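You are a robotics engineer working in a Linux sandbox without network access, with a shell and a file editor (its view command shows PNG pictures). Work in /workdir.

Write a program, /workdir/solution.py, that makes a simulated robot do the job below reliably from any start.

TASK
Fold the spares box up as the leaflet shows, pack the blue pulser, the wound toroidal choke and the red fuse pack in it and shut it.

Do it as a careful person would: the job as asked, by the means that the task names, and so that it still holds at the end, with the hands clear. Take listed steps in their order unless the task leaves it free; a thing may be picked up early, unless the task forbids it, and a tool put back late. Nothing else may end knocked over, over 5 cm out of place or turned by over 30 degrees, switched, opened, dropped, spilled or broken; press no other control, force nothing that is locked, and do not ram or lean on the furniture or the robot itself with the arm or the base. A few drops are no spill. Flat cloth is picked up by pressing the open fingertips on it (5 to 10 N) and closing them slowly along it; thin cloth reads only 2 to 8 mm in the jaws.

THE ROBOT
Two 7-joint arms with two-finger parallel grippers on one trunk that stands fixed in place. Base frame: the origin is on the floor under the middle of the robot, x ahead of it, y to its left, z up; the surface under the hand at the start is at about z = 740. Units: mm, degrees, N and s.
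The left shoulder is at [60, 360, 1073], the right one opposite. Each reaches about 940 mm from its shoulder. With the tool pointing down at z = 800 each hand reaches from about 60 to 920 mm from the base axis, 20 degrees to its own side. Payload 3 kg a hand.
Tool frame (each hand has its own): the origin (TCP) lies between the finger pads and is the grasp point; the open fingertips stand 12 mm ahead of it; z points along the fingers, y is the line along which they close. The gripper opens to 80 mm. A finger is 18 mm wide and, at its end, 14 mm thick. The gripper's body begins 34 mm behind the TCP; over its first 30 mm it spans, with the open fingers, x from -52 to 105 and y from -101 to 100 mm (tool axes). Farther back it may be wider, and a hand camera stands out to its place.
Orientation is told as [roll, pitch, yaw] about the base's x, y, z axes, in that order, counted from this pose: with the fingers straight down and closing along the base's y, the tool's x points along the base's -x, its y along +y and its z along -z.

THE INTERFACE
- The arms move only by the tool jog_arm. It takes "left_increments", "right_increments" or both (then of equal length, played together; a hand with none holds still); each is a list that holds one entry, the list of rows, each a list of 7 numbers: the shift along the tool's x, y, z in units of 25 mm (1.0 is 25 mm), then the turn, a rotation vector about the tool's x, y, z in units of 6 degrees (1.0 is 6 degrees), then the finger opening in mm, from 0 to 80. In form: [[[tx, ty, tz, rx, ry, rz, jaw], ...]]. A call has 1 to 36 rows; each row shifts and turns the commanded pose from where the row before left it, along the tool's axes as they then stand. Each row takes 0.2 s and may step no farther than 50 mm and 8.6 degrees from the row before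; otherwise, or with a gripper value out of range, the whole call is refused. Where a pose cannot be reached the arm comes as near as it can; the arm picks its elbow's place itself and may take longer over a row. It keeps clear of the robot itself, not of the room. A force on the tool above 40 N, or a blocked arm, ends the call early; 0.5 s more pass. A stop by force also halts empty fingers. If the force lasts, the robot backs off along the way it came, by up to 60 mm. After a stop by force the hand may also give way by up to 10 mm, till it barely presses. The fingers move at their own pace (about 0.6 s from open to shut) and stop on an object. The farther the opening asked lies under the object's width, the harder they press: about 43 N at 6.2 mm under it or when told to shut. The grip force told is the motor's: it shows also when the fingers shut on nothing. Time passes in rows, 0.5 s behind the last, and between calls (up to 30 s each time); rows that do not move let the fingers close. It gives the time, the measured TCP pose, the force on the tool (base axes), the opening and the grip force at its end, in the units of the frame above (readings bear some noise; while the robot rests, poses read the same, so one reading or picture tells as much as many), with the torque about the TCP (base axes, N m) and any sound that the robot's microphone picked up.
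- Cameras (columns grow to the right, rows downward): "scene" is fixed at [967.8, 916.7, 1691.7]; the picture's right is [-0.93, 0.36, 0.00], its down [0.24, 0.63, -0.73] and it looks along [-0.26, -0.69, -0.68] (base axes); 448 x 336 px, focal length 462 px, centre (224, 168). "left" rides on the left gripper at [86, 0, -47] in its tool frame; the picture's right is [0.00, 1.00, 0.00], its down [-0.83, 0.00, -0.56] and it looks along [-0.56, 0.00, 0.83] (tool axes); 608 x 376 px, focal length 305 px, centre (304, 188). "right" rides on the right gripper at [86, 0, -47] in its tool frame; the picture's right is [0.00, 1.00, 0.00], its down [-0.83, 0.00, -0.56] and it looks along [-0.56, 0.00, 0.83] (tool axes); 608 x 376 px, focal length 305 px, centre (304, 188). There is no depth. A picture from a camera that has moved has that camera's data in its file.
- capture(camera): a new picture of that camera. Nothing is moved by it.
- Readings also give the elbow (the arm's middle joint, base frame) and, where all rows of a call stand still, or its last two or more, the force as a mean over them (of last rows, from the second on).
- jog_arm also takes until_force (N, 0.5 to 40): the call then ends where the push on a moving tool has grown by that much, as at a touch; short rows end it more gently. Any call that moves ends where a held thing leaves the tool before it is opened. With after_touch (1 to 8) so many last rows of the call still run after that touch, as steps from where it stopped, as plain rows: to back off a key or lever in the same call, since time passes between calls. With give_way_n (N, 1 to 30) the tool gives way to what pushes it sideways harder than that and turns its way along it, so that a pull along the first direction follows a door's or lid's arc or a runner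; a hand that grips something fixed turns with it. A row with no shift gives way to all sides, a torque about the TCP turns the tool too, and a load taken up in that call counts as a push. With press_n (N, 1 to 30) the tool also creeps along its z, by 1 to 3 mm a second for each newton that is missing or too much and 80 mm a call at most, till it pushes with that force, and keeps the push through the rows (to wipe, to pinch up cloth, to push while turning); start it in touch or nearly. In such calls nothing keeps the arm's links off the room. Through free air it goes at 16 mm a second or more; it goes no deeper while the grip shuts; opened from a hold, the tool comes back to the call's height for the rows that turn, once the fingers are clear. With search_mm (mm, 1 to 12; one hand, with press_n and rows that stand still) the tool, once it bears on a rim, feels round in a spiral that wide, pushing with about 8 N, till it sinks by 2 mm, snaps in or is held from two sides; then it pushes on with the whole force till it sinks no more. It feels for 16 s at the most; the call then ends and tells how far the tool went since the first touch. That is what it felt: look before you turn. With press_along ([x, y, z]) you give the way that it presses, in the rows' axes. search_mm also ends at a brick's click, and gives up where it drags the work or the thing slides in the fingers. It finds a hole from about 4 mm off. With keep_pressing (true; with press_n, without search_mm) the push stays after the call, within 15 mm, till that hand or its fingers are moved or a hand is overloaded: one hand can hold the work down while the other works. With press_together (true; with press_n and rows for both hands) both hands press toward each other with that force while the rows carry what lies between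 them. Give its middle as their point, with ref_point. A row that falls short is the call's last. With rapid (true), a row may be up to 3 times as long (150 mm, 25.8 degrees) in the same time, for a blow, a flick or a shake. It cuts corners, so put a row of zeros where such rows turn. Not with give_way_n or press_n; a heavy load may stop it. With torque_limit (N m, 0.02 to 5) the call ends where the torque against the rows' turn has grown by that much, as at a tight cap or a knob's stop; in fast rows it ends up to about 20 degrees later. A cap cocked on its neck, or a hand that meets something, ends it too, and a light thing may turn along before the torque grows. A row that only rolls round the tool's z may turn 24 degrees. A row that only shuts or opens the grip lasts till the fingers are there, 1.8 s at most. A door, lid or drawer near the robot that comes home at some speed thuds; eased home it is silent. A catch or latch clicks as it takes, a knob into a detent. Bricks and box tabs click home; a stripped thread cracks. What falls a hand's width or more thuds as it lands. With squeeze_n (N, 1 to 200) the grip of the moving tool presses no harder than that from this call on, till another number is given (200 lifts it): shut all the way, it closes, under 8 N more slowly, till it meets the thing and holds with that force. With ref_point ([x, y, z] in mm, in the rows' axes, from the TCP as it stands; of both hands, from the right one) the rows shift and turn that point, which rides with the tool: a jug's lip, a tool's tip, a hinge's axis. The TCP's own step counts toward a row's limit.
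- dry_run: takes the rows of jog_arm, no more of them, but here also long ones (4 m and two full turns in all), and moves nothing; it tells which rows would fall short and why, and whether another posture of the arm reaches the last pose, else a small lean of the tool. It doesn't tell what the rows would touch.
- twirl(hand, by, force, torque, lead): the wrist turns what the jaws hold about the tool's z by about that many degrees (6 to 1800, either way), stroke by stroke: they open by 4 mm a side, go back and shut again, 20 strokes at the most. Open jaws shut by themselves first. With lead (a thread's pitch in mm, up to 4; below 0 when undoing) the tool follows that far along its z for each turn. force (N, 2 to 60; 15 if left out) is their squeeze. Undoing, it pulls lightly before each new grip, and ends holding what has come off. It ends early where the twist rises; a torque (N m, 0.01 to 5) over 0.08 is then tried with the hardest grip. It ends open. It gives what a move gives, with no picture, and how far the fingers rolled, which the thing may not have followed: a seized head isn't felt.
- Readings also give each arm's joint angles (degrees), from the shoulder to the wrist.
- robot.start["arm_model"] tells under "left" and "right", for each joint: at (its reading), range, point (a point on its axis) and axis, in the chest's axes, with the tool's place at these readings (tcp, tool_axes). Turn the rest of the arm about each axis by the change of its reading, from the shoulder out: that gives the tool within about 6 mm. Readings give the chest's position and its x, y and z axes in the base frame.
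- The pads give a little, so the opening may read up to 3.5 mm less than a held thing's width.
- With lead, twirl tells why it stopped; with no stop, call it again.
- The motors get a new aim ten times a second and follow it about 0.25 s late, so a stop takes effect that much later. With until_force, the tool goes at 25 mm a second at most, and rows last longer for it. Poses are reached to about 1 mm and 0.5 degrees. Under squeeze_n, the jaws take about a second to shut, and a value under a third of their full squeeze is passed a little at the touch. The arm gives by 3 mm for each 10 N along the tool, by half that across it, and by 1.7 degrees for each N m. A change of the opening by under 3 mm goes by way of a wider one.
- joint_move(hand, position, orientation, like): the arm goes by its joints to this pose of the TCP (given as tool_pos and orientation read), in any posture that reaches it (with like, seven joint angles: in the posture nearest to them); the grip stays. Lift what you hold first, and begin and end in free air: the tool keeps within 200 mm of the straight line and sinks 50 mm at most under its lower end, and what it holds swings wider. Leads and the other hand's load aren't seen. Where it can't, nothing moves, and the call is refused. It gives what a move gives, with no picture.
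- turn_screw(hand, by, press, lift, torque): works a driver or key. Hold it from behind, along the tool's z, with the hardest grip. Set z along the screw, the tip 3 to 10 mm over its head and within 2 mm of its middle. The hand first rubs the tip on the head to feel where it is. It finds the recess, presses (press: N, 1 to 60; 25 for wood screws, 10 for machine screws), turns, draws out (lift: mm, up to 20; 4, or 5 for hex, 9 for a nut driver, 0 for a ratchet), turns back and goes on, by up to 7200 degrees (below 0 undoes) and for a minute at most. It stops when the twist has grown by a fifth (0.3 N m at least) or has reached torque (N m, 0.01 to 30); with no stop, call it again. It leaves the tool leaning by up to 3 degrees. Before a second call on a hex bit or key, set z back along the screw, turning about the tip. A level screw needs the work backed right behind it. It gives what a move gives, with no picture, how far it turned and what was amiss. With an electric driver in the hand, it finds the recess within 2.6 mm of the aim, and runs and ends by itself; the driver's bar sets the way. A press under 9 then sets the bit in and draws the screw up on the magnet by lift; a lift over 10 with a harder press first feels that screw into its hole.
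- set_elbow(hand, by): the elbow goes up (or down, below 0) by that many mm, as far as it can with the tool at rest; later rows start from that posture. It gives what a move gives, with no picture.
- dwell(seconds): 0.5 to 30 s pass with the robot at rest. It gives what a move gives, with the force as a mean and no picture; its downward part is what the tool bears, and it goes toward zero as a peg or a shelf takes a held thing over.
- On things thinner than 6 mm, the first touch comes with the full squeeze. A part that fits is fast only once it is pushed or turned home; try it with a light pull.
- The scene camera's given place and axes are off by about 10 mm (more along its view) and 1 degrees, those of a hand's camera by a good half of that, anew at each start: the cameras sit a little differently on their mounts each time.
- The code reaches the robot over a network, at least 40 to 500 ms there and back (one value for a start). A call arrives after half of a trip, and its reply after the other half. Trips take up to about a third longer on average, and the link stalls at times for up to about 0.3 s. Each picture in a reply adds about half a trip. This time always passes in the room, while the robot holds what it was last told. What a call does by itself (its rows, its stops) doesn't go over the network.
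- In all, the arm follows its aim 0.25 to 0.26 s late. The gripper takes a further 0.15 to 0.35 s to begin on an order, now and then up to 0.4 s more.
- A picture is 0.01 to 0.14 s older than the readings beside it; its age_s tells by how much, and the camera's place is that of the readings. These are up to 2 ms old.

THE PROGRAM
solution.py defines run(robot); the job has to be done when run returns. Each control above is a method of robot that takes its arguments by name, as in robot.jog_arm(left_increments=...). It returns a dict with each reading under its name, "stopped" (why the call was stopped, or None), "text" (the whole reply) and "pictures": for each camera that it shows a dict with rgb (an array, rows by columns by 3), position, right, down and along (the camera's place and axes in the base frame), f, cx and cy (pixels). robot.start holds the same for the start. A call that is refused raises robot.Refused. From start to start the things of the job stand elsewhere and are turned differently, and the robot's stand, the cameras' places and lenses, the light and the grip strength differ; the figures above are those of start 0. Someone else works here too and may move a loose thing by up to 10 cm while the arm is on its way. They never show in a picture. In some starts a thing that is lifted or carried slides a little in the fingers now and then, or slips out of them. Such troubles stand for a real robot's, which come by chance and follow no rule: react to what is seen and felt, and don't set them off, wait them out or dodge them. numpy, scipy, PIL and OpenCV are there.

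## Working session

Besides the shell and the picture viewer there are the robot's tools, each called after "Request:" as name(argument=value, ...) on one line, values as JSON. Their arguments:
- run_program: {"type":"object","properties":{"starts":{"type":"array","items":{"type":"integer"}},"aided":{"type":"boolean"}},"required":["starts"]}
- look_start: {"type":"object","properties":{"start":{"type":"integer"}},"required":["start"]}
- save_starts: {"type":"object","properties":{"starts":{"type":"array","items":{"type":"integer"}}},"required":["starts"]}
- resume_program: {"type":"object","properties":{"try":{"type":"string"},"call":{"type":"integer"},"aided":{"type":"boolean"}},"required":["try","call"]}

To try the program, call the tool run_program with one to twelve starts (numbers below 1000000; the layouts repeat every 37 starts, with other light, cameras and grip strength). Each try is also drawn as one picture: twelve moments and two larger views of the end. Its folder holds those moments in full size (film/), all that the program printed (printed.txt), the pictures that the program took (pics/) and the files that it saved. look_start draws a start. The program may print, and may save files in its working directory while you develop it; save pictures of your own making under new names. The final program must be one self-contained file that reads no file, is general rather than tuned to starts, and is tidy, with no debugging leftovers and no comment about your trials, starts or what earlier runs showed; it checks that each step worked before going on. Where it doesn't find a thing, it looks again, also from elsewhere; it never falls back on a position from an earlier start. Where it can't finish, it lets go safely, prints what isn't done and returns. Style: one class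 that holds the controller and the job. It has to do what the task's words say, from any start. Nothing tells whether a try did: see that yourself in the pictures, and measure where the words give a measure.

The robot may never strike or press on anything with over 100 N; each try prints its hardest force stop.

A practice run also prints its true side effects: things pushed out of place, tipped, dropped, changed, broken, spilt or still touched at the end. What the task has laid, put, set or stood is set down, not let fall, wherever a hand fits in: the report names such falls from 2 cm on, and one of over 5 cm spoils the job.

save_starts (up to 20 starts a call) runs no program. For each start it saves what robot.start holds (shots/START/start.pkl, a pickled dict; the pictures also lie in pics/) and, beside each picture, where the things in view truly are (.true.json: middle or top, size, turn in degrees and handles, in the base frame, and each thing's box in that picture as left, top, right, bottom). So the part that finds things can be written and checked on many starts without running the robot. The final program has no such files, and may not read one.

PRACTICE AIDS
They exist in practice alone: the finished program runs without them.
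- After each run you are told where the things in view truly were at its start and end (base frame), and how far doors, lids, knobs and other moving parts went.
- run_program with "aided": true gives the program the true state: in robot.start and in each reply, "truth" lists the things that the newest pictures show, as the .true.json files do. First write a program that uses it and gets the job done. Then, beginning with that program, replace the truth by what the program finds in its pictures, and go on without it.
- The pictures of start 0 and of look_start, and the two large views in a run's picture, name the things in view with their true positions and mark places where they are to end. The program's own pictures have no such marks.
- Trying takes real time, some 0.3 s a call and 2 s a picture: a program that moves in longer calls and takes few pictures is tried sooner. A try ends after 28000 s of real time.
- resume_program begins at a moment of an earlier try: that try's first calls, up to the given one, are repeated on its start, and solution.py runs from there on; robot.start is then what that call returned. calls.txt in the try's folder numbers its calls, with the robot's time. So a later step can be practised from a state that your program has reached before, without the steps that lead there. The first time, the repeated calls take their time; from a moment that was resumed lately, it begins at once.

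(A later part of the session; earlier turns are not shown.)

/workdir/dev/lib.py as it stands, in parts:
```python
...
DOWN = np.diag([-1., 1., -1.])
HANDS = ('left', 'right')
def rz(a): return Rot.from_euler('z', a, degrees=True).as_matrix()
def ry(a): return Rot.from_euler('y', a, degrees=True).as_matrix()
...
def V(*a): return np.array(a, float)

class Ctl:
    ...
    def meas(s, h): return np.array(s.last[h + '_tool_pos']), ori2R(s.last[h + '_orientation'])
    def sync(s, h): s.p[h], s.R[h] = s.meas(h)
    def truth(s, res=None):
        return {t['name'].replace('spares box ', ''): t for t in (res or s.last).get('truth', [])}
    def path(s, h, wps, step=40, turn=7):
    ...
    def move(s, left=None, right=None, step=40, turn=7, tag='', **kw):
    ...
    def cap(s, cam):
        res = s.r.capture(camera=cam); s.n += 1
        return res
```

Request:
run_program(starts=[4], aided=true)

```text
start 4: the program ran to its end; ended at 18 s after 15 calls; force stops 1, the hardest at 47 N; side effects: none; picture: runs/004_start4/film.png
truly, at the start (base frame, mm): spares box middle [505.0, -14.0, 741.0], turned -90.0 degrees; blue pulser middle [556.0, -195.0, 750.0], turned -71.0 degrees; spares box inside top [507.0, -14.0, 743.0], turned -90.0 degrees; wound toroidal choke middle [652.0, -195.0, 750.0], turned 15.0 degrees; red fuse pack middle [365.0, -227.0, 750.0], turned -136.0 degrees; leaflet middle [515.0, -393.0, 873.0], turned 176.0 degrees; spares box left side middle [506.0, 92.0, 741.0], turned to 0.0 degrees (shut 90.0, open 0.0); spares box front wall middle [402.0, -13.0, 741.0], turned to -0.0 degrees (shut 90.0, open 0.0); spares box left front ear middle [401.0, 92.0, 741.0], turned to -0.0 degrees (shut 90.0, open 0.0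); spares box wall top middle [375.0, -13.0, 741.0], turned to -0.0 degrees (shut 90.0, open 0.0); spares box back wall middle [609.0, -15.0, 741.0], turned to -0.0 degrees (shut 90.0, open 0.0); spares box left back ear middle [609.0, 91.0, 741.0], turned to 0.0 degrees (shut 90.0, open 0.0); spares box inner wall middle [348.0, -13.0, 741.0], turned to 0.0 degrees (shut 90.0, open 0.0); spares box right side middle [505.0, -120.0, 741.0], turned to 0.0 degrees (shut 90.0, open 0.0); spares box right front ear middle [400.0, -119.0, 741.0], turned to -0.0 degrees (shut 90.0, open 0.0); spares box right back ear middle [607.0, -120.0, 741.0], turned to 0.0 degrees (shut 90.0, open 0.0)
truly, at the end (base frame, mm): spares box middle [505.0, -14.0, 741.0], turned -90.0 degrees; blue pulser middle [556.0, -195.0, 750.0], turned -71.0 degrees; spares box inside top [507.0, -14.0, 743.0], turned -90.0 degrees; wound toroidal choke middle [652.0, -195.0, 750.0], turned 15.0 degrees; red fuse pack middle [365.0, -227.0, 750.0], turned -136.0 degrees; spares box left side middle [506.0, 92.0, 741.0], turned to 0.0 degrees (shut 90.0, open 0.0); spares box left back ear middle [609.0, 91.0, 741.0], turned to 0.0 degrees (shut 90.0, open 0.0); spares box left front ear middle [401.0, 92.0, 741.0], turned to -0.0 degrees (shut 90.0, open 0.0); spares box front wall middle [402.0, -13.0, 741.0], turned to -0.0 degrees (shut 90.0, open 0.0); spares box back wall middle [609.0, -15.0, 741.0], turned to -0.0 degrees (shut 90.0, open 0.0); spares box wall top middle [375.0, -13.0, 741.0], turned to -0.0 degrees (shut 90.0, open 0.0); spares box inner wall middle [348.0, -13.0, 741.0], turned to 0.0 degrees (shut 90.0, open 0.0); spares box right side middle [505.0, -120.0, 741.0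], turned to 0.0 degrees (shut 90.0, open 0.0); spares box left lid wing middle [710.0, 80.0, 741.0], turned to 0.0 degrees (shut 90.0, open 0.0); spares box right back ear middle [607.0, -120.0, 741.0], turned to 0.0 degrees (shut 90.0, open 0.0); spares box lid middle [707.0, -15.0, 741.0], turned to 0.0 degrees (shut 90.0, open 0.0)
truly, parts that move: spares box left side turns from 90 (shut) to 0 (open) degrees: 0 at the start, 0 to 0 on the way, 0 at the end; spares box front wall turns from 90 (shut) to 0 (open) degrees: -0 at the start, -0 to -0 on the way, -0 at the end; spares box left front ear turns from 90 (shut) to 0 (open) degrees: -0 at the start, -0 to -0 on the way, -0 at the end; spares box wall top turns from 90 (shut) to 0 (open) degrees: -0 at the start, -0 to -0 on the way, -0 at the end; spares box back wall turns from 90 (shut) to 0 (open) degrees: -0 at the start, -0 to -0 on the way, -0 at the end; spares box left back ear turns from 90 (shut) to 0 (open) degrees: 0 at the start, 0 to 0 on the way, 0 at the end; spares box inner wall turns from 90 (shut) to 0 (open) degrees: 0 at the start, 0 to 0 on the way, 0 at the end; spares box right side turns from 90 (shut) to 0 (open) degrees: 0 at the start, 0 to 0 on the way, 0 at the end
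#1  t=3.2 | l p=[499.7 119.6 929.4] e=[-0.3 -0.4 -0.6] er=[0.1 0.  0. ] F=[0.3, -0.2, 0.3] w=29.6 g=0.0 | r p=[ 501.2 -250.5 1098.8] e=[ 1.2 -0.5 -1.2] er=[-0.2  0.2  0.4] F=[-0.3, -0.3, -0.2] w=80.3 g=0.1
#2  t=5.8 | r p=[ 501.1  -47.2 1014.2] e=[ 1.1  1.6 -0.6] er=[ 0.  -0.1  0.1] F=[-0.3, 0.2, 0.8] w=80.3 g=0.0
#4  t=9.4 | l p=[499.4 119.7 930.5] e=[-0.6 -0.3  0.5] er=[0.3 0.1 0.1] F=[0.5, -0.8, -0.9] w=29.6 g=0.1
#6  t=11.8 | l p=[500.3  59.7 959.6] e=[ 0.3 -0.3 -0.4] er=[-0.  -0.2 -0.1] F=[0.2, 0.3, 0.5] w=19.4 g=0.1
#7  t=14.2 | r p=[ 505.7   42.4 1034.7] e=[  5.7 -10.9   4.7] er=[ 1.8 -0.3 -0.2] F=[0.5, -29.4, 9.0] w=80.3 g=0.1
#9  t=15.5 | r p=[ 507.7   46.7 1034.2] e=[  7.7 -46.6  44.2] er=[ 3.2 -0.5  0.2] F=[0.1, -1.6, 1.2] w=80.3 g=0.1 STOP stopped in row 2 (left hand): the force on the tool passed its limit at 47 N (the readings are from after the stop) (hand on the other arm); the commanded pose is now the measured one
time_s: 15.5
left_tool_pos: [506.7, 76.7, 956.7]
left_orientation: [-0.2, 53.0, 90.5]
left_force: [1.1, 3.6, -2.3]
left_torque: [-0.28, 0.06, -0.04]
left_width: 19.4
left_finger_force: 0.0
left_joint angles: [16.5, 4.8, 5.7, 137.6, 80.3, 47.8, 48.9]
left_elbow: [160.1, 320.9, 1383.3]
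right_tool_pos: [507.7, 46.7, 1034.2]
right_orientation: [-0.5, -14.0, 90.3]
right_force: [0.1, -1.6, 1.2]
right_torque: [0.09, 0.05, -0.01]
right_width: 80.3
right_finger_force: 0.1
right_joint angles: [46.5, 7.5, -6.6, 117.4, 15.5, 46.8, -60.1]
right_elbow: [149.7, -279.3, 1375.9]
right hand out of reach, approached as far as the arm can: row 1 (row 1: the arm would meet the other arm; short by 14.0 mm and 0.0 degrees)
right joints allow a turn about the tool's z of: [60.0, -70.0]
chest position: [0.1, 0.5, 1073.1]
chest axes: [[1.0, 0.0001, -0.0002], [-0.0001, 1.0, -0.0001], [0.0002, 0.0001, 1.0]]
stops so far: 1, the hardest at 47 N
stopped in row 2 (left hand): the force on the tool passed its limit at 47 N (the readings are from after the stop) (hand on the other arm); the commanded pose is now the measured one
#12  t=17.5 | l p=[506.   75.2 957.2] e=[ 6.  15.2 -2.8] er=[-5.8 -0.3  0.7] F=[0.3, 0.2, 0.1] w=0.1 g=23.2
```

```bash
cd /workdir; cat > dev/sheet.py <<'EOF'
import sys,glob,os
from PIL import Image, ImageDraw
run=sorted(glob.glob('/workdir/runs/'+(sys.argv[1] if sys.argv[1]!='last' else '')+'*'))[-1]
fs=[f for f in sorted(glob.glob(run+'/pics/*.png')) if not os.path.basename(f).startswith('000')]
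sel=sys.argv[2] if len(sys.argv)>2 else ':'
cols=int(sys.argv[3]) if len(sys.argv)>3 else 3
sc=float(sys.argv[4]) if len(sys.argv)>4 else 1
print(run,len(fs))
idx=list(range(len(fs)))
idx=[idx[int(i)] for i in sel.split(',')] if ':' not in sel else eval(f'idx[{sel}]')
w,h=int(608*sc),int(376*sc)
W=Image.new('RGB',(w*min(cols,len(idx)),h*((len(idx)+cols-1)//cols)))
for i,k in enumerate(idx):
    f=fs[k]; im=Image.open(f).convert('RGB')
    if 'scene' in f and len(sys.argv)>5:
        x,y,ww=map(int,sys.argv[5].split(',')); im=im.crop((x,y,x+ww,y+ww*376//608))
    im=im.resize((int(im.width*h/im.height),h),Image.LANCZOS)
    ImageDraw.Draw(im).text((3,3),f'{k} '+os.path.basename(f),fill=(255,0,255))
    W.paste(im,(w*(i%cols),h*(i//cols)))
W.save('/workdir/pics/a.png')
EOF
python3 dev/sheet.py last 0,1,2,4,5,6
```

```text
/workdir/runs/004_start4 8
```

View /workdir/pics/a.png

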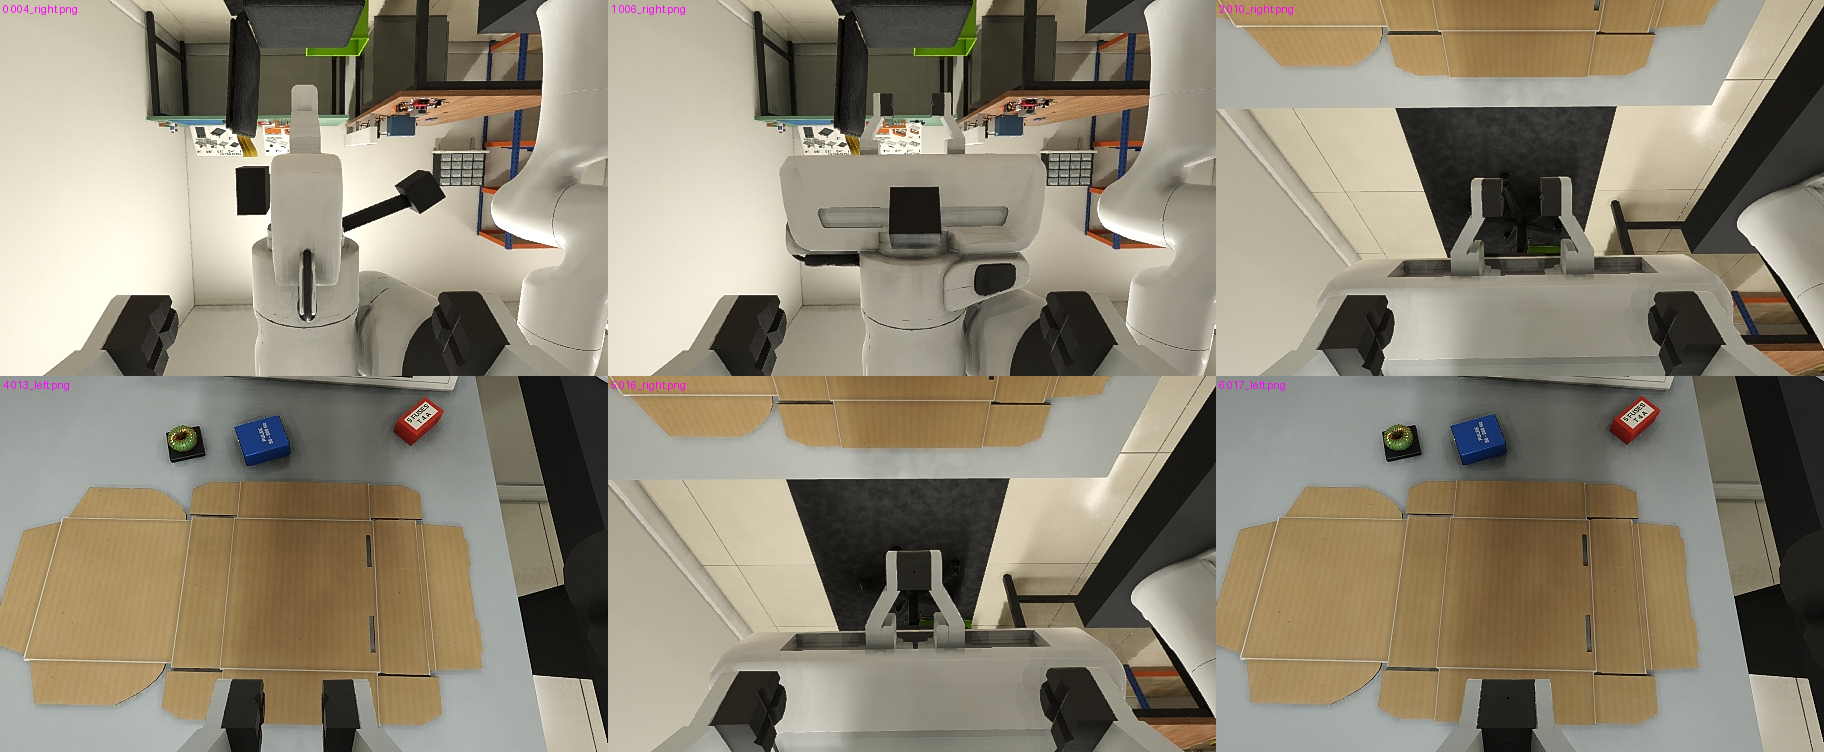

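```bash
cd /workdir; cat >> dev/lib.py <<'EOF'

SHORT = {'left side': 'LS', 'right side': 'RS', 'left front ear': 'LF', 'right front ear': 'RF', 'left back ear': 'LB', 'right back ear': 'RB', 'front wall': 'FW', 'wall top': 'WT', 'inner wall': 'IW', 'back wall': 'BW', 'lid': 'LID', 'left lid wing': 'LW', 'right lid wing': 'RW', 'lid flap': 'FL'}
class Exp(Ctl):
    """box-frame experiments; points are fingertip points, z over the table"""
    def __init__(s, robot, C=None, yaw=None):
        super().__init__(robot)
        if C is None: s.frame()
        else: s.C = V(*C, 740); s.B = rz(yaw)
    def frame(s, res=None):
        T = s.truth(res); b = T['spares box']
        s.C = V(*b['centre'][:2], 740); s.B = rz(b['yaw'])
    def W(s, p, Q, j=None, n=1):
        R = s.B @ Q @ DOWN
        return (s.C + s.B @ np.array(p, float) - 12 * R[:, 2], R, j, n)
    def tip(s, h):
        p, R = s.meas(h); return s.B.T @ (p + 12 * R[:, 2] - s.C)
    def state(s, res=None):
        T = s.truth(res); b = T.get('spares box')
        return (f"box {s.B.T @ (np.array(b['centre']) - s.C)} {b['yaw']} t{b['tilt']} " if b else '') + ' '.join(f"{v}={T[k]['now']:.0f}" for k, v in SHORT.items() if k in T and abs(T[k]['now']) > .5)
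    def log(s, tag, hs=HANDS):
        L = s.last
        t = f"#{s.n} {tag} t={L['time_s']}"
        for h in hs:
            p, R = s.meas(h)
            t += f" | {h[0]} {s.tip(h)} e={s.B.T @ (p - s.p[h])} F={s.B.T @ L[h + '_force']} w={L[h + '_width']}"
        t += ' | ' + s.state()
        for l in L['text'].split('\n'):
            if not l.startswith(('time_s', 'left_', 'right_', 'chest', 'left joints', 'right joints', 'stops so')): t += ' // ' + l[:150]
        print(t)
    def look(s, cam='scene'):
        res = s.cap(cam); print(f'#{s.n} look', cam, s.state(res)); return res
EOF
cat > dev/e3.py <<'EOF'
def run(robot):
    c = Exp(robot, (505.3, -14.2), -90.4); W = c.W
    QL = rz(0); QR = ry(15) @ rz(180)
    c.move(right=[W((120, 0, 250), QR, 50)], left=[W((-150, 0, 250), QL, 50)])
    c.move(right=[W((40, 0, 12), QR)], left=[W((-150, 0, 10), QL)])
    c.move(right=[W((40, 0, -5), QR, n=5)], until_force=5)
    c.sync('right'); z = c.tip('right')[2]
    c.move(right=[W((40, 0, -2), QR, n=2)])
    c.move(left=[W((-150, 0, -5), QL, n=8)], until_force=3)
    c.move(left=[W((-150, 0, 0.5), QL, n=2)])
    c.move(left=[W((-130, 0, 0.5), QL, n=15)], until_force=4)
    c.look()
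    x0 = c.tip('left')[0]
    for a in (5, 10, 20, 30, 45, 60):
        r = 48; A = np.radians(a)
        c.move(left=[W((x0 + 1 + r - r * np.cos(A), 0, .5 + r * np.sin(A)), QL, n=4)], tag=str(a))
    c.look()
    c.move(left=[W((-150, 0, 40), QL, n=8)])
    c.look()
    c.look('left')
EOF
cat dev/lib.py dev/e3.py > solution.py
```

```text
(no output)
```

Request:
run_program(starts=[4], aided=true)

```text
start 4: the program ran to its end; ended at 27 s after 18 calls; force stops 0; side effects: kitbox is still touched; picture: runs/005_start4/film.png
truly, at the start (base frame, mm): spares box middle [505.0, -14.0, 741.0], turned -90.0 degrees; blue pulser middle [556.0, -195.0, 750.0], turned -71.0 degrees; spares box inside top [507.0, -14.0, 743.0], turned -90.0 degrees; wound toroidal choke middle [652.0, -195.0, 750.0], turned 15.0 degrees; red fuse pack middle [365.0, -227.0, 750.0], turned -136.0 degrees; leaflet middle [515.0, -393.0, 873.0], turned 176.0 degrees; spares box left side middle [506.0, 92.0, 741.0], turned to 0.0 degrees (shut 90.0, open 0.0); spares box front wall middle [402.0, -13.0, 741.0], turned to -0.0 degrees (shut 90.0, open 0.0); spares box left front ear middle [401.0, 92.0, 741.0], turned to -0.0 degrees (shut 90.0, open 0.0); spares box wall top middle [375.0, -13.0, 741.0], turned to -0.0 degrees (shut 90.0, open 0.0); spares box back wall middle [609.0, -15.0, 741.0], turned to -0.0 degrees (shut 90.0, open 0.0); spares box left back ear middle [609.0, 91.0, 741.0], turned to 0.0 degrees (shut 90.0, open 0.0); spares box inner wall middle [348.0, -13.0, 741.0], turned to 0.0 degrees (shut 90.0, open 0.0); spares box right side middle [505.0, -120.0, 741.0], turned to 0.0 degrees (shut 90.0, open 0.0); spares box right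 front ear middle [400.0, -119.0, 741.0], turned to -0.0 degrees (shut 90.0, open 0.0); spares box right back ear middle [607.0, -120.0, 741.0], turned to 0.0 degrees (shut 90.0, open 0.0)
truly, at the end (base frame, mm): spares box middle [506.0, -15.0, 741.0], turned -90.0 degrees; blue pulser middle [556.0, -195.0, 750.0], turned -71.0 degrees; spares box inside top [508.0, -15.0, 743.0], turned -90.0 degrees; wound toroidal choke middle [652.0, -195.0, 750.0], turned 15.0 degrees; red fuse pack middle [365.0, -227.0, 750.0], turned -136.0 degrees; spares box right side middle [506.0, -121.0, 742.0], turned to 0.0 degrees (shut 90.0, open 0.0); spares box left side middle [507.0, 90.0, 741.0], turned to -0.0 degrees (shut 90.0, open 0.0); spares box back wall middle [609.0, -16.0, 741.0], turned to 0.0 degrees (shut 90.0, open 0.0); spares box front wall middle [403.0, -15.0, 742.0], turned to 0.0 degrees (shut 90.0, open 0.0); spares box right back ear middle [608.0, -121.0, 742.0], turned to 0.0 degrees (shut 90.0, open 0.0); spares box left front ear middle [402.0, 91.0, 742.0], turned to 0.0 degrees (shut 90.0, open 0.0); spares box left back ear middle [609.0, 90.0, 742.0], turned to 0.0 degrees (shut 90.0, open 0.0); spares box wall top middle [375.0, -15.0, 742.0], turned to -0.0 degrees (shut 90.0, open 0.0); spares box inner wall middle [348.0, -15.0, 742.0], turned to -0.0 degrees (shut 90.0, open 0.0); spares box lid middle [707.0, -16.0, 741.0], turned to -0.0 degrees (shut 90.0, open 0.0); spares box right lid wing middle [710.0, -112.0, 742.0], turned to 0.0 degrees (shut 90.0, open 0.0)
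truly, parts that move: spares box left side turns from 90 (shut) to 0 (open) degrees: 0 at the start, 0 to 0 on the way, -0 at the end; spares box front wall turns from 90 (shut) to 0 (open) degrees: -0 at the start, -0 to -0 on the way, 0 at the end; spares box left front ear turns from 90 (shut) to 0 (open) degrees: -0 at the start, -0 to -0 on the way, 0 at the end; spares box wall top turns from 90 (shut) to 0 (open) degrees: -0 at the start, -0 to -0 on the way, -0 at the end; spares box back wall turns from 90 (shut) to 0 (open) degrees: -0 at the start, -0 to -0 on the way, 0 at the end; spares box left back ear turns from 90 (shut) to 0 (open) degrees: 0 at the start, 0 to 0 on the way, 0 at the end; spares box inner wall turns from 90 (shut) to 0 (open) degrees: 0 at the start, 0 to 0 on the way, -0 at the end; spares box right side turns from 90 (shut) to 0 (open) degrees: 0 at the start, 0 to 0.1 on the way, 0 at the end
#1  t=3.4 | l [-150.2   -0.2  248.8] e=[-0.2 -0.2 -1.2] F=[-0.6 -0.  -0.4] w=49.9 | r [119.2   1.1 248.6] e=[-0.8  1.2 -1.4] F=[-0.9  1.2 -0.6] w=50.0 | box [-0.2 -0.3  1. ] -90.0 t0 
#2  t=5.7 | l [-150.7   -1.3    8.8] e=[-0.7 -1.4 -1.2] F=[0.5 0.8 0.1] w=49.9 | r [41.   2.7 12.1] e=[1.  2.7 0.1] F=[0.4 0.2 0.2] w=50.0 | box [-0.2 -0.3  1. ] -90.0 t0 
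#3  t=7.2 | r [40.7  1.5  5.5] e=[ 0.7  1.5 10.5] F=[ 0.7 -0.3  0.7] w=50.0 | box [-0.2  0.7  1. ] -90.0 t0  // stopped in row 4 (right hand): the force on the tool changed by as much as was asked; the commanded pose now lies on the row's line, as far along as t
#4  t=8.3 | r [40.2  1.6  5.1] e=[0.2 1.6 7.1] F=[ 4.7 -0.5 18.3] w=50.0 | box [-0.2  0.7  1. ] -90.0 t0 
#5  t=10.4 | l [-150.6   -1.3    0.3] e=[-0.6 -1.3  5.3] F=[0.4 0.4 0.3] w=49.9 | box [-1.2 -0.3  1. ] -90.0 t0  // stopped in row 7 (left hand): the force on the tool changed by as much as was asked; the commanded pose now lies on the row's line, as far along as th
#6  t=11.5 | l [-150.    -0.     0.7] e=[-0.  -0.   0.2] F=[0.6 0.1 0.9] w=49.9 | box [-1.2 -0.3  1. ] -90.0 t0 
#7  t=14.4 | l [-138.1    0.3    0.3] e=[-8.1  0.2 -0.2] F=[-1.2  0.4  0.3] w=49.9 | box [0.8 0.7 1. ] -90.0 t0  // stopped in row 11 (left hand): the force on the tool changed by as much as was asked; the commanded pose now lies on the row's line, as far along as t
#8 look scene box [0.8 0.7 1. ] -90.0 t0 
#9 5 t=16.3 | l [-138.5   -0.1    4.2] e=[-1.6 -0.2 -0.5] F=[ 0.3 -0.4  0. ] w=49.9 | box [0.8 0.7 1. ] -90.0 t0 
#10 10 t=17.8 | l [-138.6   -0.3    8.9] e=[-2.2 -0.4  0.1] F=[ 0.1 -0.6  0.3] w=49.9 | box [0.8 0.7 1. ] -90.0 t0 
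#11 20 t=19.3 | l [-135.3   -1.    17.6] e=[-1.1 -1.   0.7] F=[ 0.1  0.4 -0.7] w=49.9 | box [0.8 0.7 1. ] -90.0 t0 
#12 30 t=20.9 | l [-131.    -0.9   25.2] e=[-0.3 -0.9  0.7] F=[ 0.1 -0.3 -0.2] w=49.9 | box [0.8 0.7 1. ] -90.0 t0 
#13 45 t=22.4 | l [-122.5   -1.4   35. ] e=[ 0.6 -1.5  0.6] F=[-0.5 -0.4  0.1] w=49.9 | box [0.8 0.7 1. ] -90.0 t0 
#14 60 t=23.9 | l [-114.    -0.5   44. ] e=[-0.9 -0.5  1.9] F=[-0.7 -1.1 -0.3] w=49.9 | box [0.8 0.7 1. ] -90.0 t0 
#15 look scene box [0.8 0.7 1. ] -90.0 t0 
#16  t=26.6 | l [-151.    -0.8   40.9] e=[-1.  -0.9  0.9] F=[0.1 0.  0.6] w=49.9 | box [0.8 0.7 1. ] -90.0 t0 
#17 look scene box [0.8 0.7 1. ] -90.0 t0 
#18 look left box [0.8 0.7 1. ] -90.0 t0
```

```bash
cd /workdir; sed -i 's|t += . // . + l\[:150\]|t += " // " + (l[:14] + " touch" if "as much as was asked" in l else l[:150])|' dev/lib.py; cat > dev/e3.py <<'EOF'
def run(robot):
    c = Exp(robot, (505.3, -14.2), -90.4); W = c.W
    QL = rz(0); QR = ry(15) @ rz(180)
    c.move(right=[W((120, 0, 250), QR, 50)], left=[W((-150, 0, 250), QL, 50)])
    c.move(right=[W((40, 0, 12), QR)], left=[W((-150, 0, 10), QL)])
    c.move(right=[W((40, 0, -3), QR, n=4)])
    for d in (2, 3.5, 5):
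        c.move(left=[W((-145, 0, 10), QL), W((-145, 0, 0), QL, n=4)])
        c.move(left=[W((-130, 0, 0), QL, n=15)], until_force=4)
        x0 = c.tip('left')[0]
        for a in (0, 2, 5, 10):
            r = 48; A = np.radians(a)
            c.move(left=[W((x0 + d + r - r * np.cos(A), 0, r * np.sin(A)), QL, n=3)], tag=str(a))
        if c.truth()['left side']['now'] > 4: break
    for a in (20, 30, 40):
        A = np.radians(a)
        c.move(left=[W((x0 + d + r - r * np.cos(A), 0, r * np.sin(A) - 1), QL, n=4)], tag=str(a))
    c.look()
    c.move(left=[W((-122, 0, 20), QL, n=4)])
    for x in (-115, -105, -95, -88, -80, -70):
        c.move(left=[W((x, 0, 22), QL, n=5), W((x, 0, 22), QL, n=4)])
        c.move(left=[W((-140, 0, 20), QL, n=5)])
    c.last = robot.dwell(seconds=10); c.log('dwell', ())
    c.last = robot.dwell(seconds=20); c.log('dwell', ())
    c.look('left')
EOF
cat dev/lib.py dev/e3.py > solution.py
```

```text
(no output)
```

Request:
run_program(starts=[4], aided=true)

```text
start 4: the program ran to its end; ended at 97 s after 41 calls; force stops 0; side effects: kitbox is still touched; picture: runs/006_start4/film.png
truly, at the start (base frame, mm): spares box middle [505.0, -14.0, 741.0], turned -90.0 degrees; blue pulser middle [556.0, -195.0, 750.0], turned -71.0 degrees; spares box inside top [507.0, -14.0, 743.0], turned -90.0 degrees; wound toroidal choke middle [652.0, -195.0, 750.0], turned 15.0 degrees; red fuse pack middle [365.0, -227.0, 750.0], turned -136.0 degrees; leaflet middle [515.0, -393.0, 873.0], turned 176.0 degrees; spares box left side middle [506.0, 92.0, 741.0], turned to 0.0 degrees (shut 90.0, open 0.0); spares box front wall middle [402.0, -13.0, 741.0], turned to -0.0 degrees (shut 90.0, open 0.0);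 spares box left front ear middle [401.0, 92.0, 741.0], turned to -0.0 degrees (shut 90.0, open 0.0); spares box wall top middle [375.0, -13.0, 741.0], turned to -0.0 degrees (shut 90.0, open 0.0); spares box back wall middle [609.0, -15.0, 741.0], turned to -0.0 degrees (shut 90.0, open 0.0); spares box left back ear middle [609.0, 91.0, 741.0], turned to 0.0 degrees (shut 90.0, open 0.0); spares box inner wall middle [348.0, -13.0, 741.0], turned to 0.0 degrees (shut 90.0, open 0.0); spares box right side middle [505.0, -120.0, 741.0], turned to 0.0 degrees (shut 90.0, open 0.0); spares box right front ear middle [400.0, -119.0, 741.0], turned to -0.0 degrees (shut 90.0, open 0.0); spares box right back ear middle [607.0, -120.0, 741.0], turned to 0.0 degrees (shut 90.0, open 0.0)
truly, at the end (base frame, mm): spares box middle [506.0, -13.0, 741.0], turned -90.0 degrees; blue pulser middle [556.0, -195.0, 750.0], turned -71.0 degrees; spares box inside top [508.0, -13.0, 743.0], turned -90.0 degrees; wound toroidal choke middle [652.0, -195.0, 750.0], turned 15.0 degrees; red fuse pack middle [365.0, -227.0, 750.0], turned -136.0 degrees; spares box left side middle [507.0, 92.0, 742.0], turned to 0.0 degrees (shut 90.0, open 0.0); spares box right side middle [506.0, -119.0, 742.0], turned to 0.0 degrees (shut 90.0, open 0.0); spares box back wall middle [610.0, -14.0, 741.0], turned to 0.0 degrees (shut 90.0, open 0.0); spares box left front ear middle [402.0, 93.0, 742.0], turned to -0.0 degrees (shut 90.0, open 0.0); spares box left back ear middle [610.0, 91.0, 742.0], turned to 0.0 degrees (shut 90.0, open 0.0); spares box front wall middle [403.0, -13.0, 741.0], turned to -0.0 degrees (shut 90.0, open 0.0); spares box right back ear middle [608.0, -119.0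, 742.0], turned to 0.0 degrees (shut 90.0, open 0.0); spares box wall top middle [376.0, -13.0, 741.0], turned to -0.0 degrees (shut 90.0, open 0.0); spares box inner wall middle [349.0, -12.0, 741.0], turned to 0.0 degrees (shut 90.0, open 0.0); spares box lid middle [708.0, -15.0, 741.0], turned to -0.0 degrees (shut 90.0, open 0.0); spares box right lid wing middle [710.0, -110.0, 741.0], turned to 0.0 degrees (shut 90.0, open 0.0)
truly, parts that move: spares box left side turns from 90 (shut) to 0 (open) degrees: 0 at the start, 0 to 0 on the way, 0 at the end; spares box front wall turns from 90 (shut) to 0 (open) degrees: -0 at the start, -0 to -0 on the way, -0 at the end; spares box left front ear turns from 90 (shut) to 0 (open) degrees: -0 at the start, -0 to -0 on the way, -0 at the end; spares box wall top turns from 90 (shut) to 0 (open) degrees: -0 at the start, -0 to -0 on the way, -0 at the end; spares box back wall turns from 90 (shut) to 0 (open) degrees: -0 at the start, -0 to 0.1 on the way, 0 at the end; spares box left back ear turns from 90 (shut) to 0 (open) degrees: 0 at the start, 0 to 0 on the way, 0 at the end; spares box inner wall turns from 90 (shut) to 0 (open) degrees: 0 at the start, 0 to 0 on the way, 0 at the end; spares box right side turns from 90 (shut) to 0 (open) degrees: 0 at the start, 0 to 0.1 on the way, 0 at the end
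1.8    0.8    0.3] e=[-2.2  0.8  0.3] F=[-4.8  0.8  4.9] w=50.1 | box [-0.2  0.7  1. ] -90.0 t0 
#19 2 t=29.4 | l [-139.2    0.4    0.4] e=[ 0.4  0.4 -1.3] F=[-0.   0.1 -0.1] w=50.0 | box [-0.2  0.7  1. ] -90.0 t0 
#20 5 t=30.9 | l [-139.7    0.     3.3] e=[-0.3  0.  -0.9] F=[ 0.6 -0.2 -0.1] w=50.0 | box [-0.2  0.7  1. ] -90.0 t0 
#21 10 t=32.2 | l [-138.4   -0.9    8.1] e=[ 0.5 -1.  -0.2] F=[-0.5 -0.4  0.2] w=50.0 | box [-0.2  0.7  1. ] -90.0 t0 
#22 20 t=33.6 | l [-138.2    0.6   14.7] e=[-1.5  0.5 -0.7] F=[ 0.2 -0.6  0.6] w=50.0 | box [-0.2  0.7  1. ] -90.0 t0 
#23 30 t=35.2 | l [-133.5    0.5   22.5] e=[-0.3  0.5 -0.5] F=[ 0.1  0.7 -0.7] w=50.0 | box [-0.2  0.7  1. ] -90.0 t0 
#24 40 t=36.7 | l [-128.9   -0.2   29.2] e=[-0.5 -0.2 -0.7] F=[-0.3  0.7  0.4] w=50.0 | box [-0.2  0.7  1. ] -90.0 t0 
#25 look scene box [-0.2  0.7  1. ] -90.0 t0 
#26  t=38.5 | l [-122.6    0.3   19.6] e=[-0.6  0.2 -0.4] F=[-0.5 -0.5 -0.9] w=50.0 | box [-0.2  0.7  1. ] -90.0 t0 
#27  t=41.0 | l [-115.8    0.2   20.6] e=[-0.8  0.2 -1.4] F=[ 0.8 -0.5 -0.4] w=50.0 | box [-0.2  0.7  1. ] -90.0 t0 
#28  t=42.7 | l [-141.    -0.2   19. ] e=[-1.  -0.2 -1. ] F=[ 0.8 -0.8  0. ] w=50.0 | box [-0.2  0.7  1. ] -90.0 t0 
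#29  t=45.2 | l [-106.6    0.7   21. ] e=[-1.6  0.7 -1. ] F=[0.5 0.3 0.7] w=50.0 | box [-0.2  0.7  1. ] -90.0 t0 
#30  t=46.9 | l [-140.2    0.9   19.3] e=[-0.2  0.9 -0.7] F=[ 0.3  0.1 -0.9] w=50.0 | box [-0.2  0.7  1. ] -90.0 t0 
#31  t=49.8 | l [-95.3   0.8  22.7] e=[-0.3  0.7  0.7] F=[0.1 0.  0.1] w=50.0 | box [-0.2  0.7  1. ] -90.0 t0 
#32  t=51.5 | l [-140.9    0.5   18. ] e=[-0.9  0.5 -2. ] F=[ 0.5  0.3 -0.9] w=50.0 | box [-0.2  0.7  1. ] -90.0 t0 
#33  t=54.3 | l [-87.1  -0.3  21.3] e=[ 0.9 -0.3 -0.7] F=[0.8 1.  0.1] w=50.0 | box [-0.2  0.7  1. ] -90.0 t0 
#34  t=56.0 | l [-141.6   -1.5   18.8] e=[-1.6 -1.5 -1.2] F=[ 0.1 -0.1  0. ] w=50.0 | box [-0.2  0.7  1. ] -90.0 t0 
#35  t=58.5 | l [-81.6   0.3  20.2] e=[-1.6  0.2 -1.8] F=[-1.4  0.1  0.4] w=50.0 | box [-0.2  0.7  1. ] -90.0 t0 
#36  t=60.2 | l [-141.4   -0.5   17.5] e=[-1.4 -0.5 -2.5] F=[-0.9  0.1  0.2] w=50.0 | box [-0.2  0.7  1. ] -90.0 t0 
#37  t=63.1 | l [-70.9   0.1  21.5] e=[-0.9  0.1 -0.5] F=[ 0.4 -0.3  0.3] w=50.0 | box [-1.2  0.7  1. ] -90.0 t0 
#38  t=64.8 | l [-142.1   -0.5   18.5] e=[-2.1 -0.5 -1.5] F=[ 0.6 -0.8  0.5] w=50.0 | box [-1.2  0.7  1. ] -90.0 t0 
#38 dwell t=75.5 | box [-1.2  0.7  1. ] -90.0 t0 
#38 dwell t=96.2 | box [-1.2  0.7  1. ] -90.0 t0 
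#39 look left box [-1.2  0.7  1. ] -90.0 t0
```

```bash
cd /workdir; head -19 runs/006*/printed.txt
```

```text
#1  t=3.2 | l [-150.2   -0.9  249.6] e=[-0.2 -0.9 -0.4] F=[-0.3 -0.4  0. ] w=49.9 | r [120.3   0.5 249.2] e=[ 0.2  0.6 -0.8] F=[-0.6  1.  -0.2] w=50.0 | box [-0.2 -0.3  1. ] -90.0 t0 
#2  t=5.4 | l [-150.2   -1.2    9.6] e=[-0.2 -1.2 -0.4] F=[0.5 0.6 0.3] w=49.9 | r [40.8  2.9 12.7] e=[0.8 2.9 0.7] F=[0.4 0.  0.7] w=50.0 | box [-0.2 -0.3  1. ] -90.0 t0 
#3  t=6.9 | r [40.3  2.   5.1] e=[0.3 2.  8.1] F=[ 2.7 -6.3 18.1] w=50.0 | box [-0.2  0.7  1. ] -90.0 t0 
#4  t=8.6 | l [-145.7   -0.6    0.5] e=[-0.7 -0.6  0.5] F=[-0.6  0.6 -0.5] w=50.1 | box [-0.2  0.7  1. ] -90.0 t0 
#5  t=10.1 | l [-144.3   -1.5    0.4] e=[-14.3  -1.5   0.4] F=[ 0.2  0.7 -0.3] w=50.0 | box [-0.2  0.7  1. ] -90.0 t0  // stopped in row touch
#6 0 t=11.4 | l [-142.     0.7    0.4] e=[0.3 0.7 0.4] F=[-2.5 -1.4  3. ] w=49.8 | box [-0.2  0.7  1. ] -90.0 t0 
#7 2 t=12.7 | l [-141.6    0.5    1.6] e=[ 0.7  0.5 -0.1] F=[1.  0.5 0.1] w=50.1 | box [-0.2  0.7  1. ] -90.0 t0 
#8 5 t=14.0 | l [-141.4    0.8    2.8] e=[ 0.8  0.8 -1.4] F=[ 0.1  0.1 -0.6] w=50.1 | box [-0.2  0.7  1. ] -90.0 t0 
#9 10 t=15.3 | l [-141.6    1.3    7.8] e=[ 0.   1.3 -0.5] F=[ 0.7 -0.1  0.3] w=50.1 | box [-0.2  0.7  1. ] -90.0 t0 
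#10  t=17.0 | l [-144.2    0.3    0.3] e=[0.9 0.3 0.3] F=[ 0.3 -1.2  2. ] w=49.7 | box [-0.2  0.7  1. ] -90.0 t0 
#11  t=18.3 | l [-144.2    0.3    0.3] e=[-14.1   0.3   0.3] F=[0.3 0.1 0.3] w=49.7 | box [-0.2  0.7  1. ] -90.0 t0  // stopped in row touch
#12 0 t=19.6 | l [-140.3    0.4    0.3] e=[0.4 0.4 0.3] F=[-1.8 -0.2  3.2] w=49.7 | box [-0.2  0.7  1. ] -90.0 t0 
#13 2 t=20.9 | l [-140.2    1.5    2.5] e=[0.4 1.5 0.8] F=[-0.2  0.1  0.1] w=49.7 | box [-0.2  0.7  1. ] -90.0 t0 
#14 5 t=22.2 | l [-141.4    1.1    3.6] e=[-0.9  1.1 -0.6] F=[ 0.5  0.2 -1.4] w=49.7 | box [-0.2  0.7  1. ] -90.0 t0 
#15 10 t=23.6 | l [-140.7    0.     7.5] e=[-0.7  0.  -0.8] F=[-0.1 -0.6 -0.2] w=49.7 | box [-0.2  0.7  1. ] -90.0 t0 
#16  t=25.3 | l [-144.9    0.3    0.4] e=[0.1 0.3 0.4] F=[ 0.3 -0.5  1.2] w=49.8 | box [-0.2  0.7  1. ] -90.0 t0 
#17  t=26.6 | l [-144.6    0.8    0.4] e=[-14.6   0.8   0.4] F=[0.4 0.1 2.1] w=50.4 | box [-0.2  0.7  1. ] -90.0 t0  // stopped in row touch
#18 0 t=28.0 | l [-141.8    0.8    0.3] e=[-2.2  0.8  0.3] F=[-4.8  0.8  4.9] w=50.1 | box [-0.2  0.7  1. ] -90.0 t0 
#19 2 t=29.4 | l [-139.2    0.4    0.4] e=[ 0.4  0.4 -1.3] F=[-0.   0.1 -0.1] w=50.0 | box [-0.2  0.7  1. ] -90.0 t0 
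```

```bash
cd /workdir; cat > dev/e3.py <<'EOF'
def run(robot):
    c = Exp(robot, (505.3, -14.2), -90.4); W = c.W
    QL = rz(0); QR = ry(15) @ rz(180)
    c.move(right=[W((120, 0, 250), QR, 50)], left=[W((-150, 0, 250), QL, 50)])
    c.move(right=[W((40, 0, 12), QR)], left=[W((-150, 0, 10), QL)])
    c.move(right=[W((40, 0, -3), QR, n=4)])
    x0 = -138.8
    for d in (2, 3.5, 5):
        c.move(left=[W((-143, 0, 10), QL), W((-142, 0, .8), QL, n=4)])
        for a in (0, 2, 5, 10):
            r = 48; A = np.radians(a)
            c.move(left=[W((x0 + d + r - r * np.cos(A), 0, .8 + r * np.sin(A)), QL, n=3)], tag=str(a))
        if c.truth()['left side']['now'] > 4: break
    else: return
    for a in (20, 30, 40):
        A = np.radians(a)
        c.move(left=[W((x0 + d + r - r * np.cos(A), 0, r * np.sin(A) - 1), QL, n=4)], tag=str(a))
    c.look()
    c.move(left=[W((-122, 0, 20), QL, n=4)])
    for x in (-115, -105, -95, -88, -80, -70):
        c.move(left=[W((x, 0, 22), QL, n=5), W((x, 0, 22), QL, n=4)])
        c.move(left=[W((-140, 0, 20), QL, n=5)])
    c.last = robot.dwell(seconds=10); c.log('dwell', ())
    c.look('left')
EOF
cat dev/lib.py dev/e3.py > solution.py
```

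```text
(no output)
```

Request:
run_program(starts=[4], aided=true)

```text
start 4: the program ran to its end; ended at 58 s after 27 calls; force stops 0; side effects: kitbox is still touched; picture: runs/007_start4/film.png
truly, at the start (base frame, mm): spares box middle [505.0, -14.0, 741.0], turned -90.0 degrees; blue pulser middle [556.0, -195.0, 750.0], turned -71.0 degrees; spares box inside top [507.0, -14.0, 743.0], turned -90.0 degrees; wound toroidal choke middle [652.0, -195.0, 750.0], turned 15.0 degrees; red fuse pack middle [365.0, -227.0, 750.0], turned -136.0 degrees; leaflet middle [515.0, -393.0, 873.0], turned 176.0 degrees; spares box left side middle [506.0, 92.0, 741.0], turned to 0.0 degrees (shut 90.0, open 0.0); spares box front wall middle [402.0, -13.0, 741.0], turned to -0.0 degrees (shut 90.0, open 0.0); spares box left front ear middle [401.0, 92.0, 741.0], turned to -0.0 degrees (shut 90.0, open 0.0); spares box wall top middle [375.0, -13.0, 741.0], turned to -0.0 degrees (shut 90.0, open 0.0); spares box back wall middle [609.0, -15.0, 741.0], turned to -0.0 degrees (shut 90.0, open 0.0); spares box left back ear middle [609.0, 91.0, 741.0], turned to 0.0 degrees (shut 90.0, open 0.0); spares box inner wall middle [348.0, -13.0, 741.0], turned to 0.0 degrees (shut 90.0, open 0.0); spares box right side middle [505.0, -120.0, 741.0], turned to 0.0 degrees (shut 90.0, open 0.0); spares box right front ear middle [400.0, -119.0, 741.0], turned to -0.0 degrees (shut 90.0, open 0.0); spares box right back ear middle [607.0, -120.0, 741.0], turned to 0.0 degrees (shut 90.0, open 0.0)
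truly, at the end (base frame, mm): spares box middle [506.0, -14.0, 741.0], turned -90.0 degrees; blue pulser middle [556.0, -195.0, 750.0], turned -71.0 degrees; spares box inside top [508.0, -14.0, 743.0], turned -90.0 degrees; wound toroidal choke middle [652.0, -195.0, 750.0], turned 15.0 degrees; red fuse pack middle [365.0, -227.0, 750.0], turned -136.0 degrees; spares box left side middle [507.0, 92.0, 742.0], turned to 0.5 degrees (shut 90.0, open 0.0); spares box right side middle [506.0, -119.0, 741.0], turned to 0.1 degrees (shut 90.0, open 0.0); spares box back wall middle [610.0, -14.0, 741.0], turned to 0.1 degrees (shut 90.0, open 0.0); spares box left back ear middle [610.0, 91.0, 742.0], turned to 0.0 degrees (shut 90.0, open 0.0); spares box left front ear middle [402.0, 93.0, 742.0], turned to -0.0 degrees (shut 90.0, open 0.0); spares box front wall middle [403.0, -13.0, 742.0], turned to 0.0 degrees (shut 90.0, open 0.0); spares box right back ear middle [608.0, -120.0, 742.0], turned to 0.1 degrees (shut 90.0, open 0.0); spares box wall top middle [376.0, -13.0, 742.0], turned to -0.0 degrees (shut 90.0, open 0.0); spares box inner wall middle [349.0, -13.0, 742.0], turned to -0.0 degrees (shut 90.0, open 0.0); spares box lid middle [708.0, -15.0, 742.0], turned to -0.0 degrees (shut 90.0, open 0.0); spares box right lid wing middle [710.0, -111.0, 741.0], turned to 0.0 degrees (shut 90.0, open 0.0)
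truly, parts that move: spares box left side turns from 90 (shut) to 0 (open) degrees: 0 at the start, 0 to 5.5 on the way, 0.5 at the end; spares box front wall turns from 90 (shut) to 0 (open) degrees: -0 at the start, -0 to -0 on the way, 0 at the end; spares box left front ear turns from 90 (shut) to 0 (open) degrees: -0 at the start, -0 to -0 on the way, -0 at the end; spares box wall top turns from 90 (shut) to 0 (open) degrees: -0 at the start, -0 to -0 on the way, -0 at the end; spares box back wall turns from 90 (shut) to 0 (open) degrees: -0 at the start, -0 to 0.1 on the way, 0.1 at the end; spares box left back ear turns from 90 (shut) to 0 (open) degrees: 0 at the start, 0 to 0 on the way, 0 at the end; spares box inner wall turns from 90 (shut) to 0 (open) degrees: 0 at the start, 0 to 0 on the way, -0 at the end; spares box right side turns from 90 (shut) to 0 (open) degrees: 0 at the start, 0 to 0.1 on the way, 0.1 at the end
  1. ] -90.0 t0 
#5 0 t=9.9 | l [-138.6   -1.5    0.7] e=[-1.8 -1.6 -0.1] F=[-3.8  0.3 -0.7] w=49.9 | box [-0.2  0.7  1. ] -90.0 t0 
#6 2 t=11.2 | l [-138.4   -1.5    2. ] e=[-1.6 -1.5 -0.5] F=[-5.3 -1.   0.1] w=49.9 | box [-0.2  0.7  1. ] -90.0 t0 LS=2
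#7 5 t=12.5 | l [-138.4   -1.7    4.4] e=[-1.8 -1.8 -0.6] F=[-5.4  1.2 -0.8] w=50.0 | box [-0.2  0.7  1. ] -90.0 t0 LS=4
#8 10 t=13.9 | l [-138.    -1.8    7.3] e=[-1.9 -1.8 -1.8] F=[-6.1 -0.2  0.4] w=50.0 | box [-0.2  0.7  1. ] -90.0 t0 LS=6
#9 20 t=15.4 | l [-135.7   -1.    15.4] e=[-1.8 -1.  -0. ] F=[ 0.1  0.4 -0.7] w=50.0 | box [-0.2  0.7  1. ] -90.0 t0 
#10 30 t=16.9 | l [-130.2   -1.3   23.7] e=[ 0.2 -1.3  0.7] F=[ 0.4  0.1 -0.1] w=50.0 | box [-0.2  0.7  1. ] -90.0 t0 
#11 40 t=18.4 | l [-125.7   -0.7   29.4] e=[-0.1 -0.7 -0.5] F=[ 0.1  0.6 -1. ] w=50.0 | box [-0.2  0.7  1. ] -90.0 t0 
#12 look scene box [-0.2  0.7  1. ] -90.0 t0 
#13  t=20.2 | l [-120.7   -1.7   20.9] e=[ 1.3 -1.7  0.9] F=[-0.2 -0.3  0.3] w=50.0 | box [-0.2  0.7  1. ] -90.0 t0 
#14  t=22.7 | l [-116.4    0.1   23.1] e=[-1.4  0.1  1.1] F=[-0.2  0.1 -0.1] w=50.0 | box [-0.2  0.7  1. ] -90.0 t0 
#15  t=24.4 | l [-140.3   -0.9   20.2] e=[-0.3 -0.9  0.2] F=[0.4 0.1 0.3] w=50.0 | box [-0.2  0.7  1. ] -90.0 t0 
#16  t=27.0 | l [-105.7   -0.    21.3] e=[-0.7 -0.  -0.7] F=[ 0.3 -0.3 -0.2] w=50.0 | box [-0.2  0.7  1. ] -90.0 t0 
#17  t=28.7 | l [-141.    -1.    19.8] e=[-1.  -1.  -0.2] F=[-0.2 -0.  -0.4] w=50.0 | box [-0.2  0.7  1. ] -90.0 t0 
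#18  t=31.5 | l [-94.5  -0.7  20.6] e=[ 0.5 -0.8 -1.4] F=[-0.6  0.5 -0.7] w=50.0 | box [-0.2  0.7  1. ] -90.0 t0 
#19  t=33.2 | l [-140.3   -0.8   18.4] e=[-0.3 -0.8 -1.6] F=[ 0.6  1.  -0.2] w=50.0 | box [-0.2  0.7  1. ] -90.0 t0 
#20  t=36.0 | l [-87.4   1.6  20.9] e=[ 0.6  1.6 -1.1] F=[ 0.6  0.1 -0.1] w=50.0 | box [-0.2  0.7  1. ] -90.0 t0 
#21  t=37.8 | l [-139.2    0.4   19.5] e=[ 0.8  0.4 -0.5] F=[ 0.3 -0.2  0.2] w=50.0 | box [-0.2  0.7  1. ] -90.0 t0 
#22  t=40.6 | l [-78.6  -0.   21.3] e=[ 1.4 -0.  -0.7] F=[ 0.2  0.5 -0.5] w=50.0 | box [-0.2  0.7  1. ] -90.0 t0 
#23  t=42.3 | l [-141.1   -0.2   19.7] e=[-1.1 -0.2 -0.3] F=[ 0.1  0.9 -0.9] w=50.0 | box [-0.2  0.7  1. ] -90.0 t0 
#24  t=45.1 | l [-70.4   0.8  22.1] e=[-0.4  0.8  0.1] F=[ 0.  -0.5 -0.2] w=50.0 | box [-0.2  0.7  1. ] -90.0 t0 
#25  t=46.9 | l [-140.     0.2   21.3] e=[-0.   0.2  1.3] F=[ 1.   0.4 -0.3] w=50.0 | box [-0.2  0.7  1. ] -90.0 t0 
#25 dwell t=57.6 | box [-0.2  0.7  1. ] -90.0 t0 
#26 look left box [-0.2  0.7  1. ] -90.0 t0
```

```bash
cd /workdir; cat > dev/e3.py <<'EOF'
def run(robot):
    c = Exp(robot, (505.3, -14.2), -90.4); W = c.W
    QL = rz(0); QR = ry(15) @ rz(180)
    c.move(right=[W((120, 0, 250), QR, 50)], left=[W((-150, 0, 250), QL, 50)])
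    c.move(right=[W((40, 0, 12), QR)], left=[W((-150, 0, 10), QL)])
    c.move(right=[W((40, 0, -3), QR, n=4)])
    x0 = -138.8; r = 48
    def arc(a): A = np.radians(a); return W((x0 + d + r - r * np.cos(A), 0, .6 + (r - d) * np.sin(A)), QL)
    for d in (4, 6):
        c.move(left=[W((-143, 0, 10), QL), W((-142, 0, .6), QL, n=4)])
        c.move(left=[arc(0), arc(0)])
        for a in (10, 20, 30):
            c.move(left=[arc(a - 5), arc(a)], tag=str(a))
        if c.truth()['left side']['now'] > 14: break
    else: return
    c.move(left=[arc(35), arc(40), arc(45), arc(50)], tag=str(a))
    c.move(left=[W((-124, 0, 30), QL, n=2), W((-124, 0, 15), QL, n=2)])
    for x in (-115, -105, -95, -88, -80, -70):
        c.move(left=[W((x, 0, 15), QL, n=5), W((x, 0, 15), QL, n=1)])
        c.move(left=[W((-140, 0, 15), QL, n=5)])
    c.last = robot.dwell(seconds=10); c.log('dwell', ())
    c.look('left')
EOF
cat dev/lib.py dev/e3.py > solution.py
```

```text
(no output)
```

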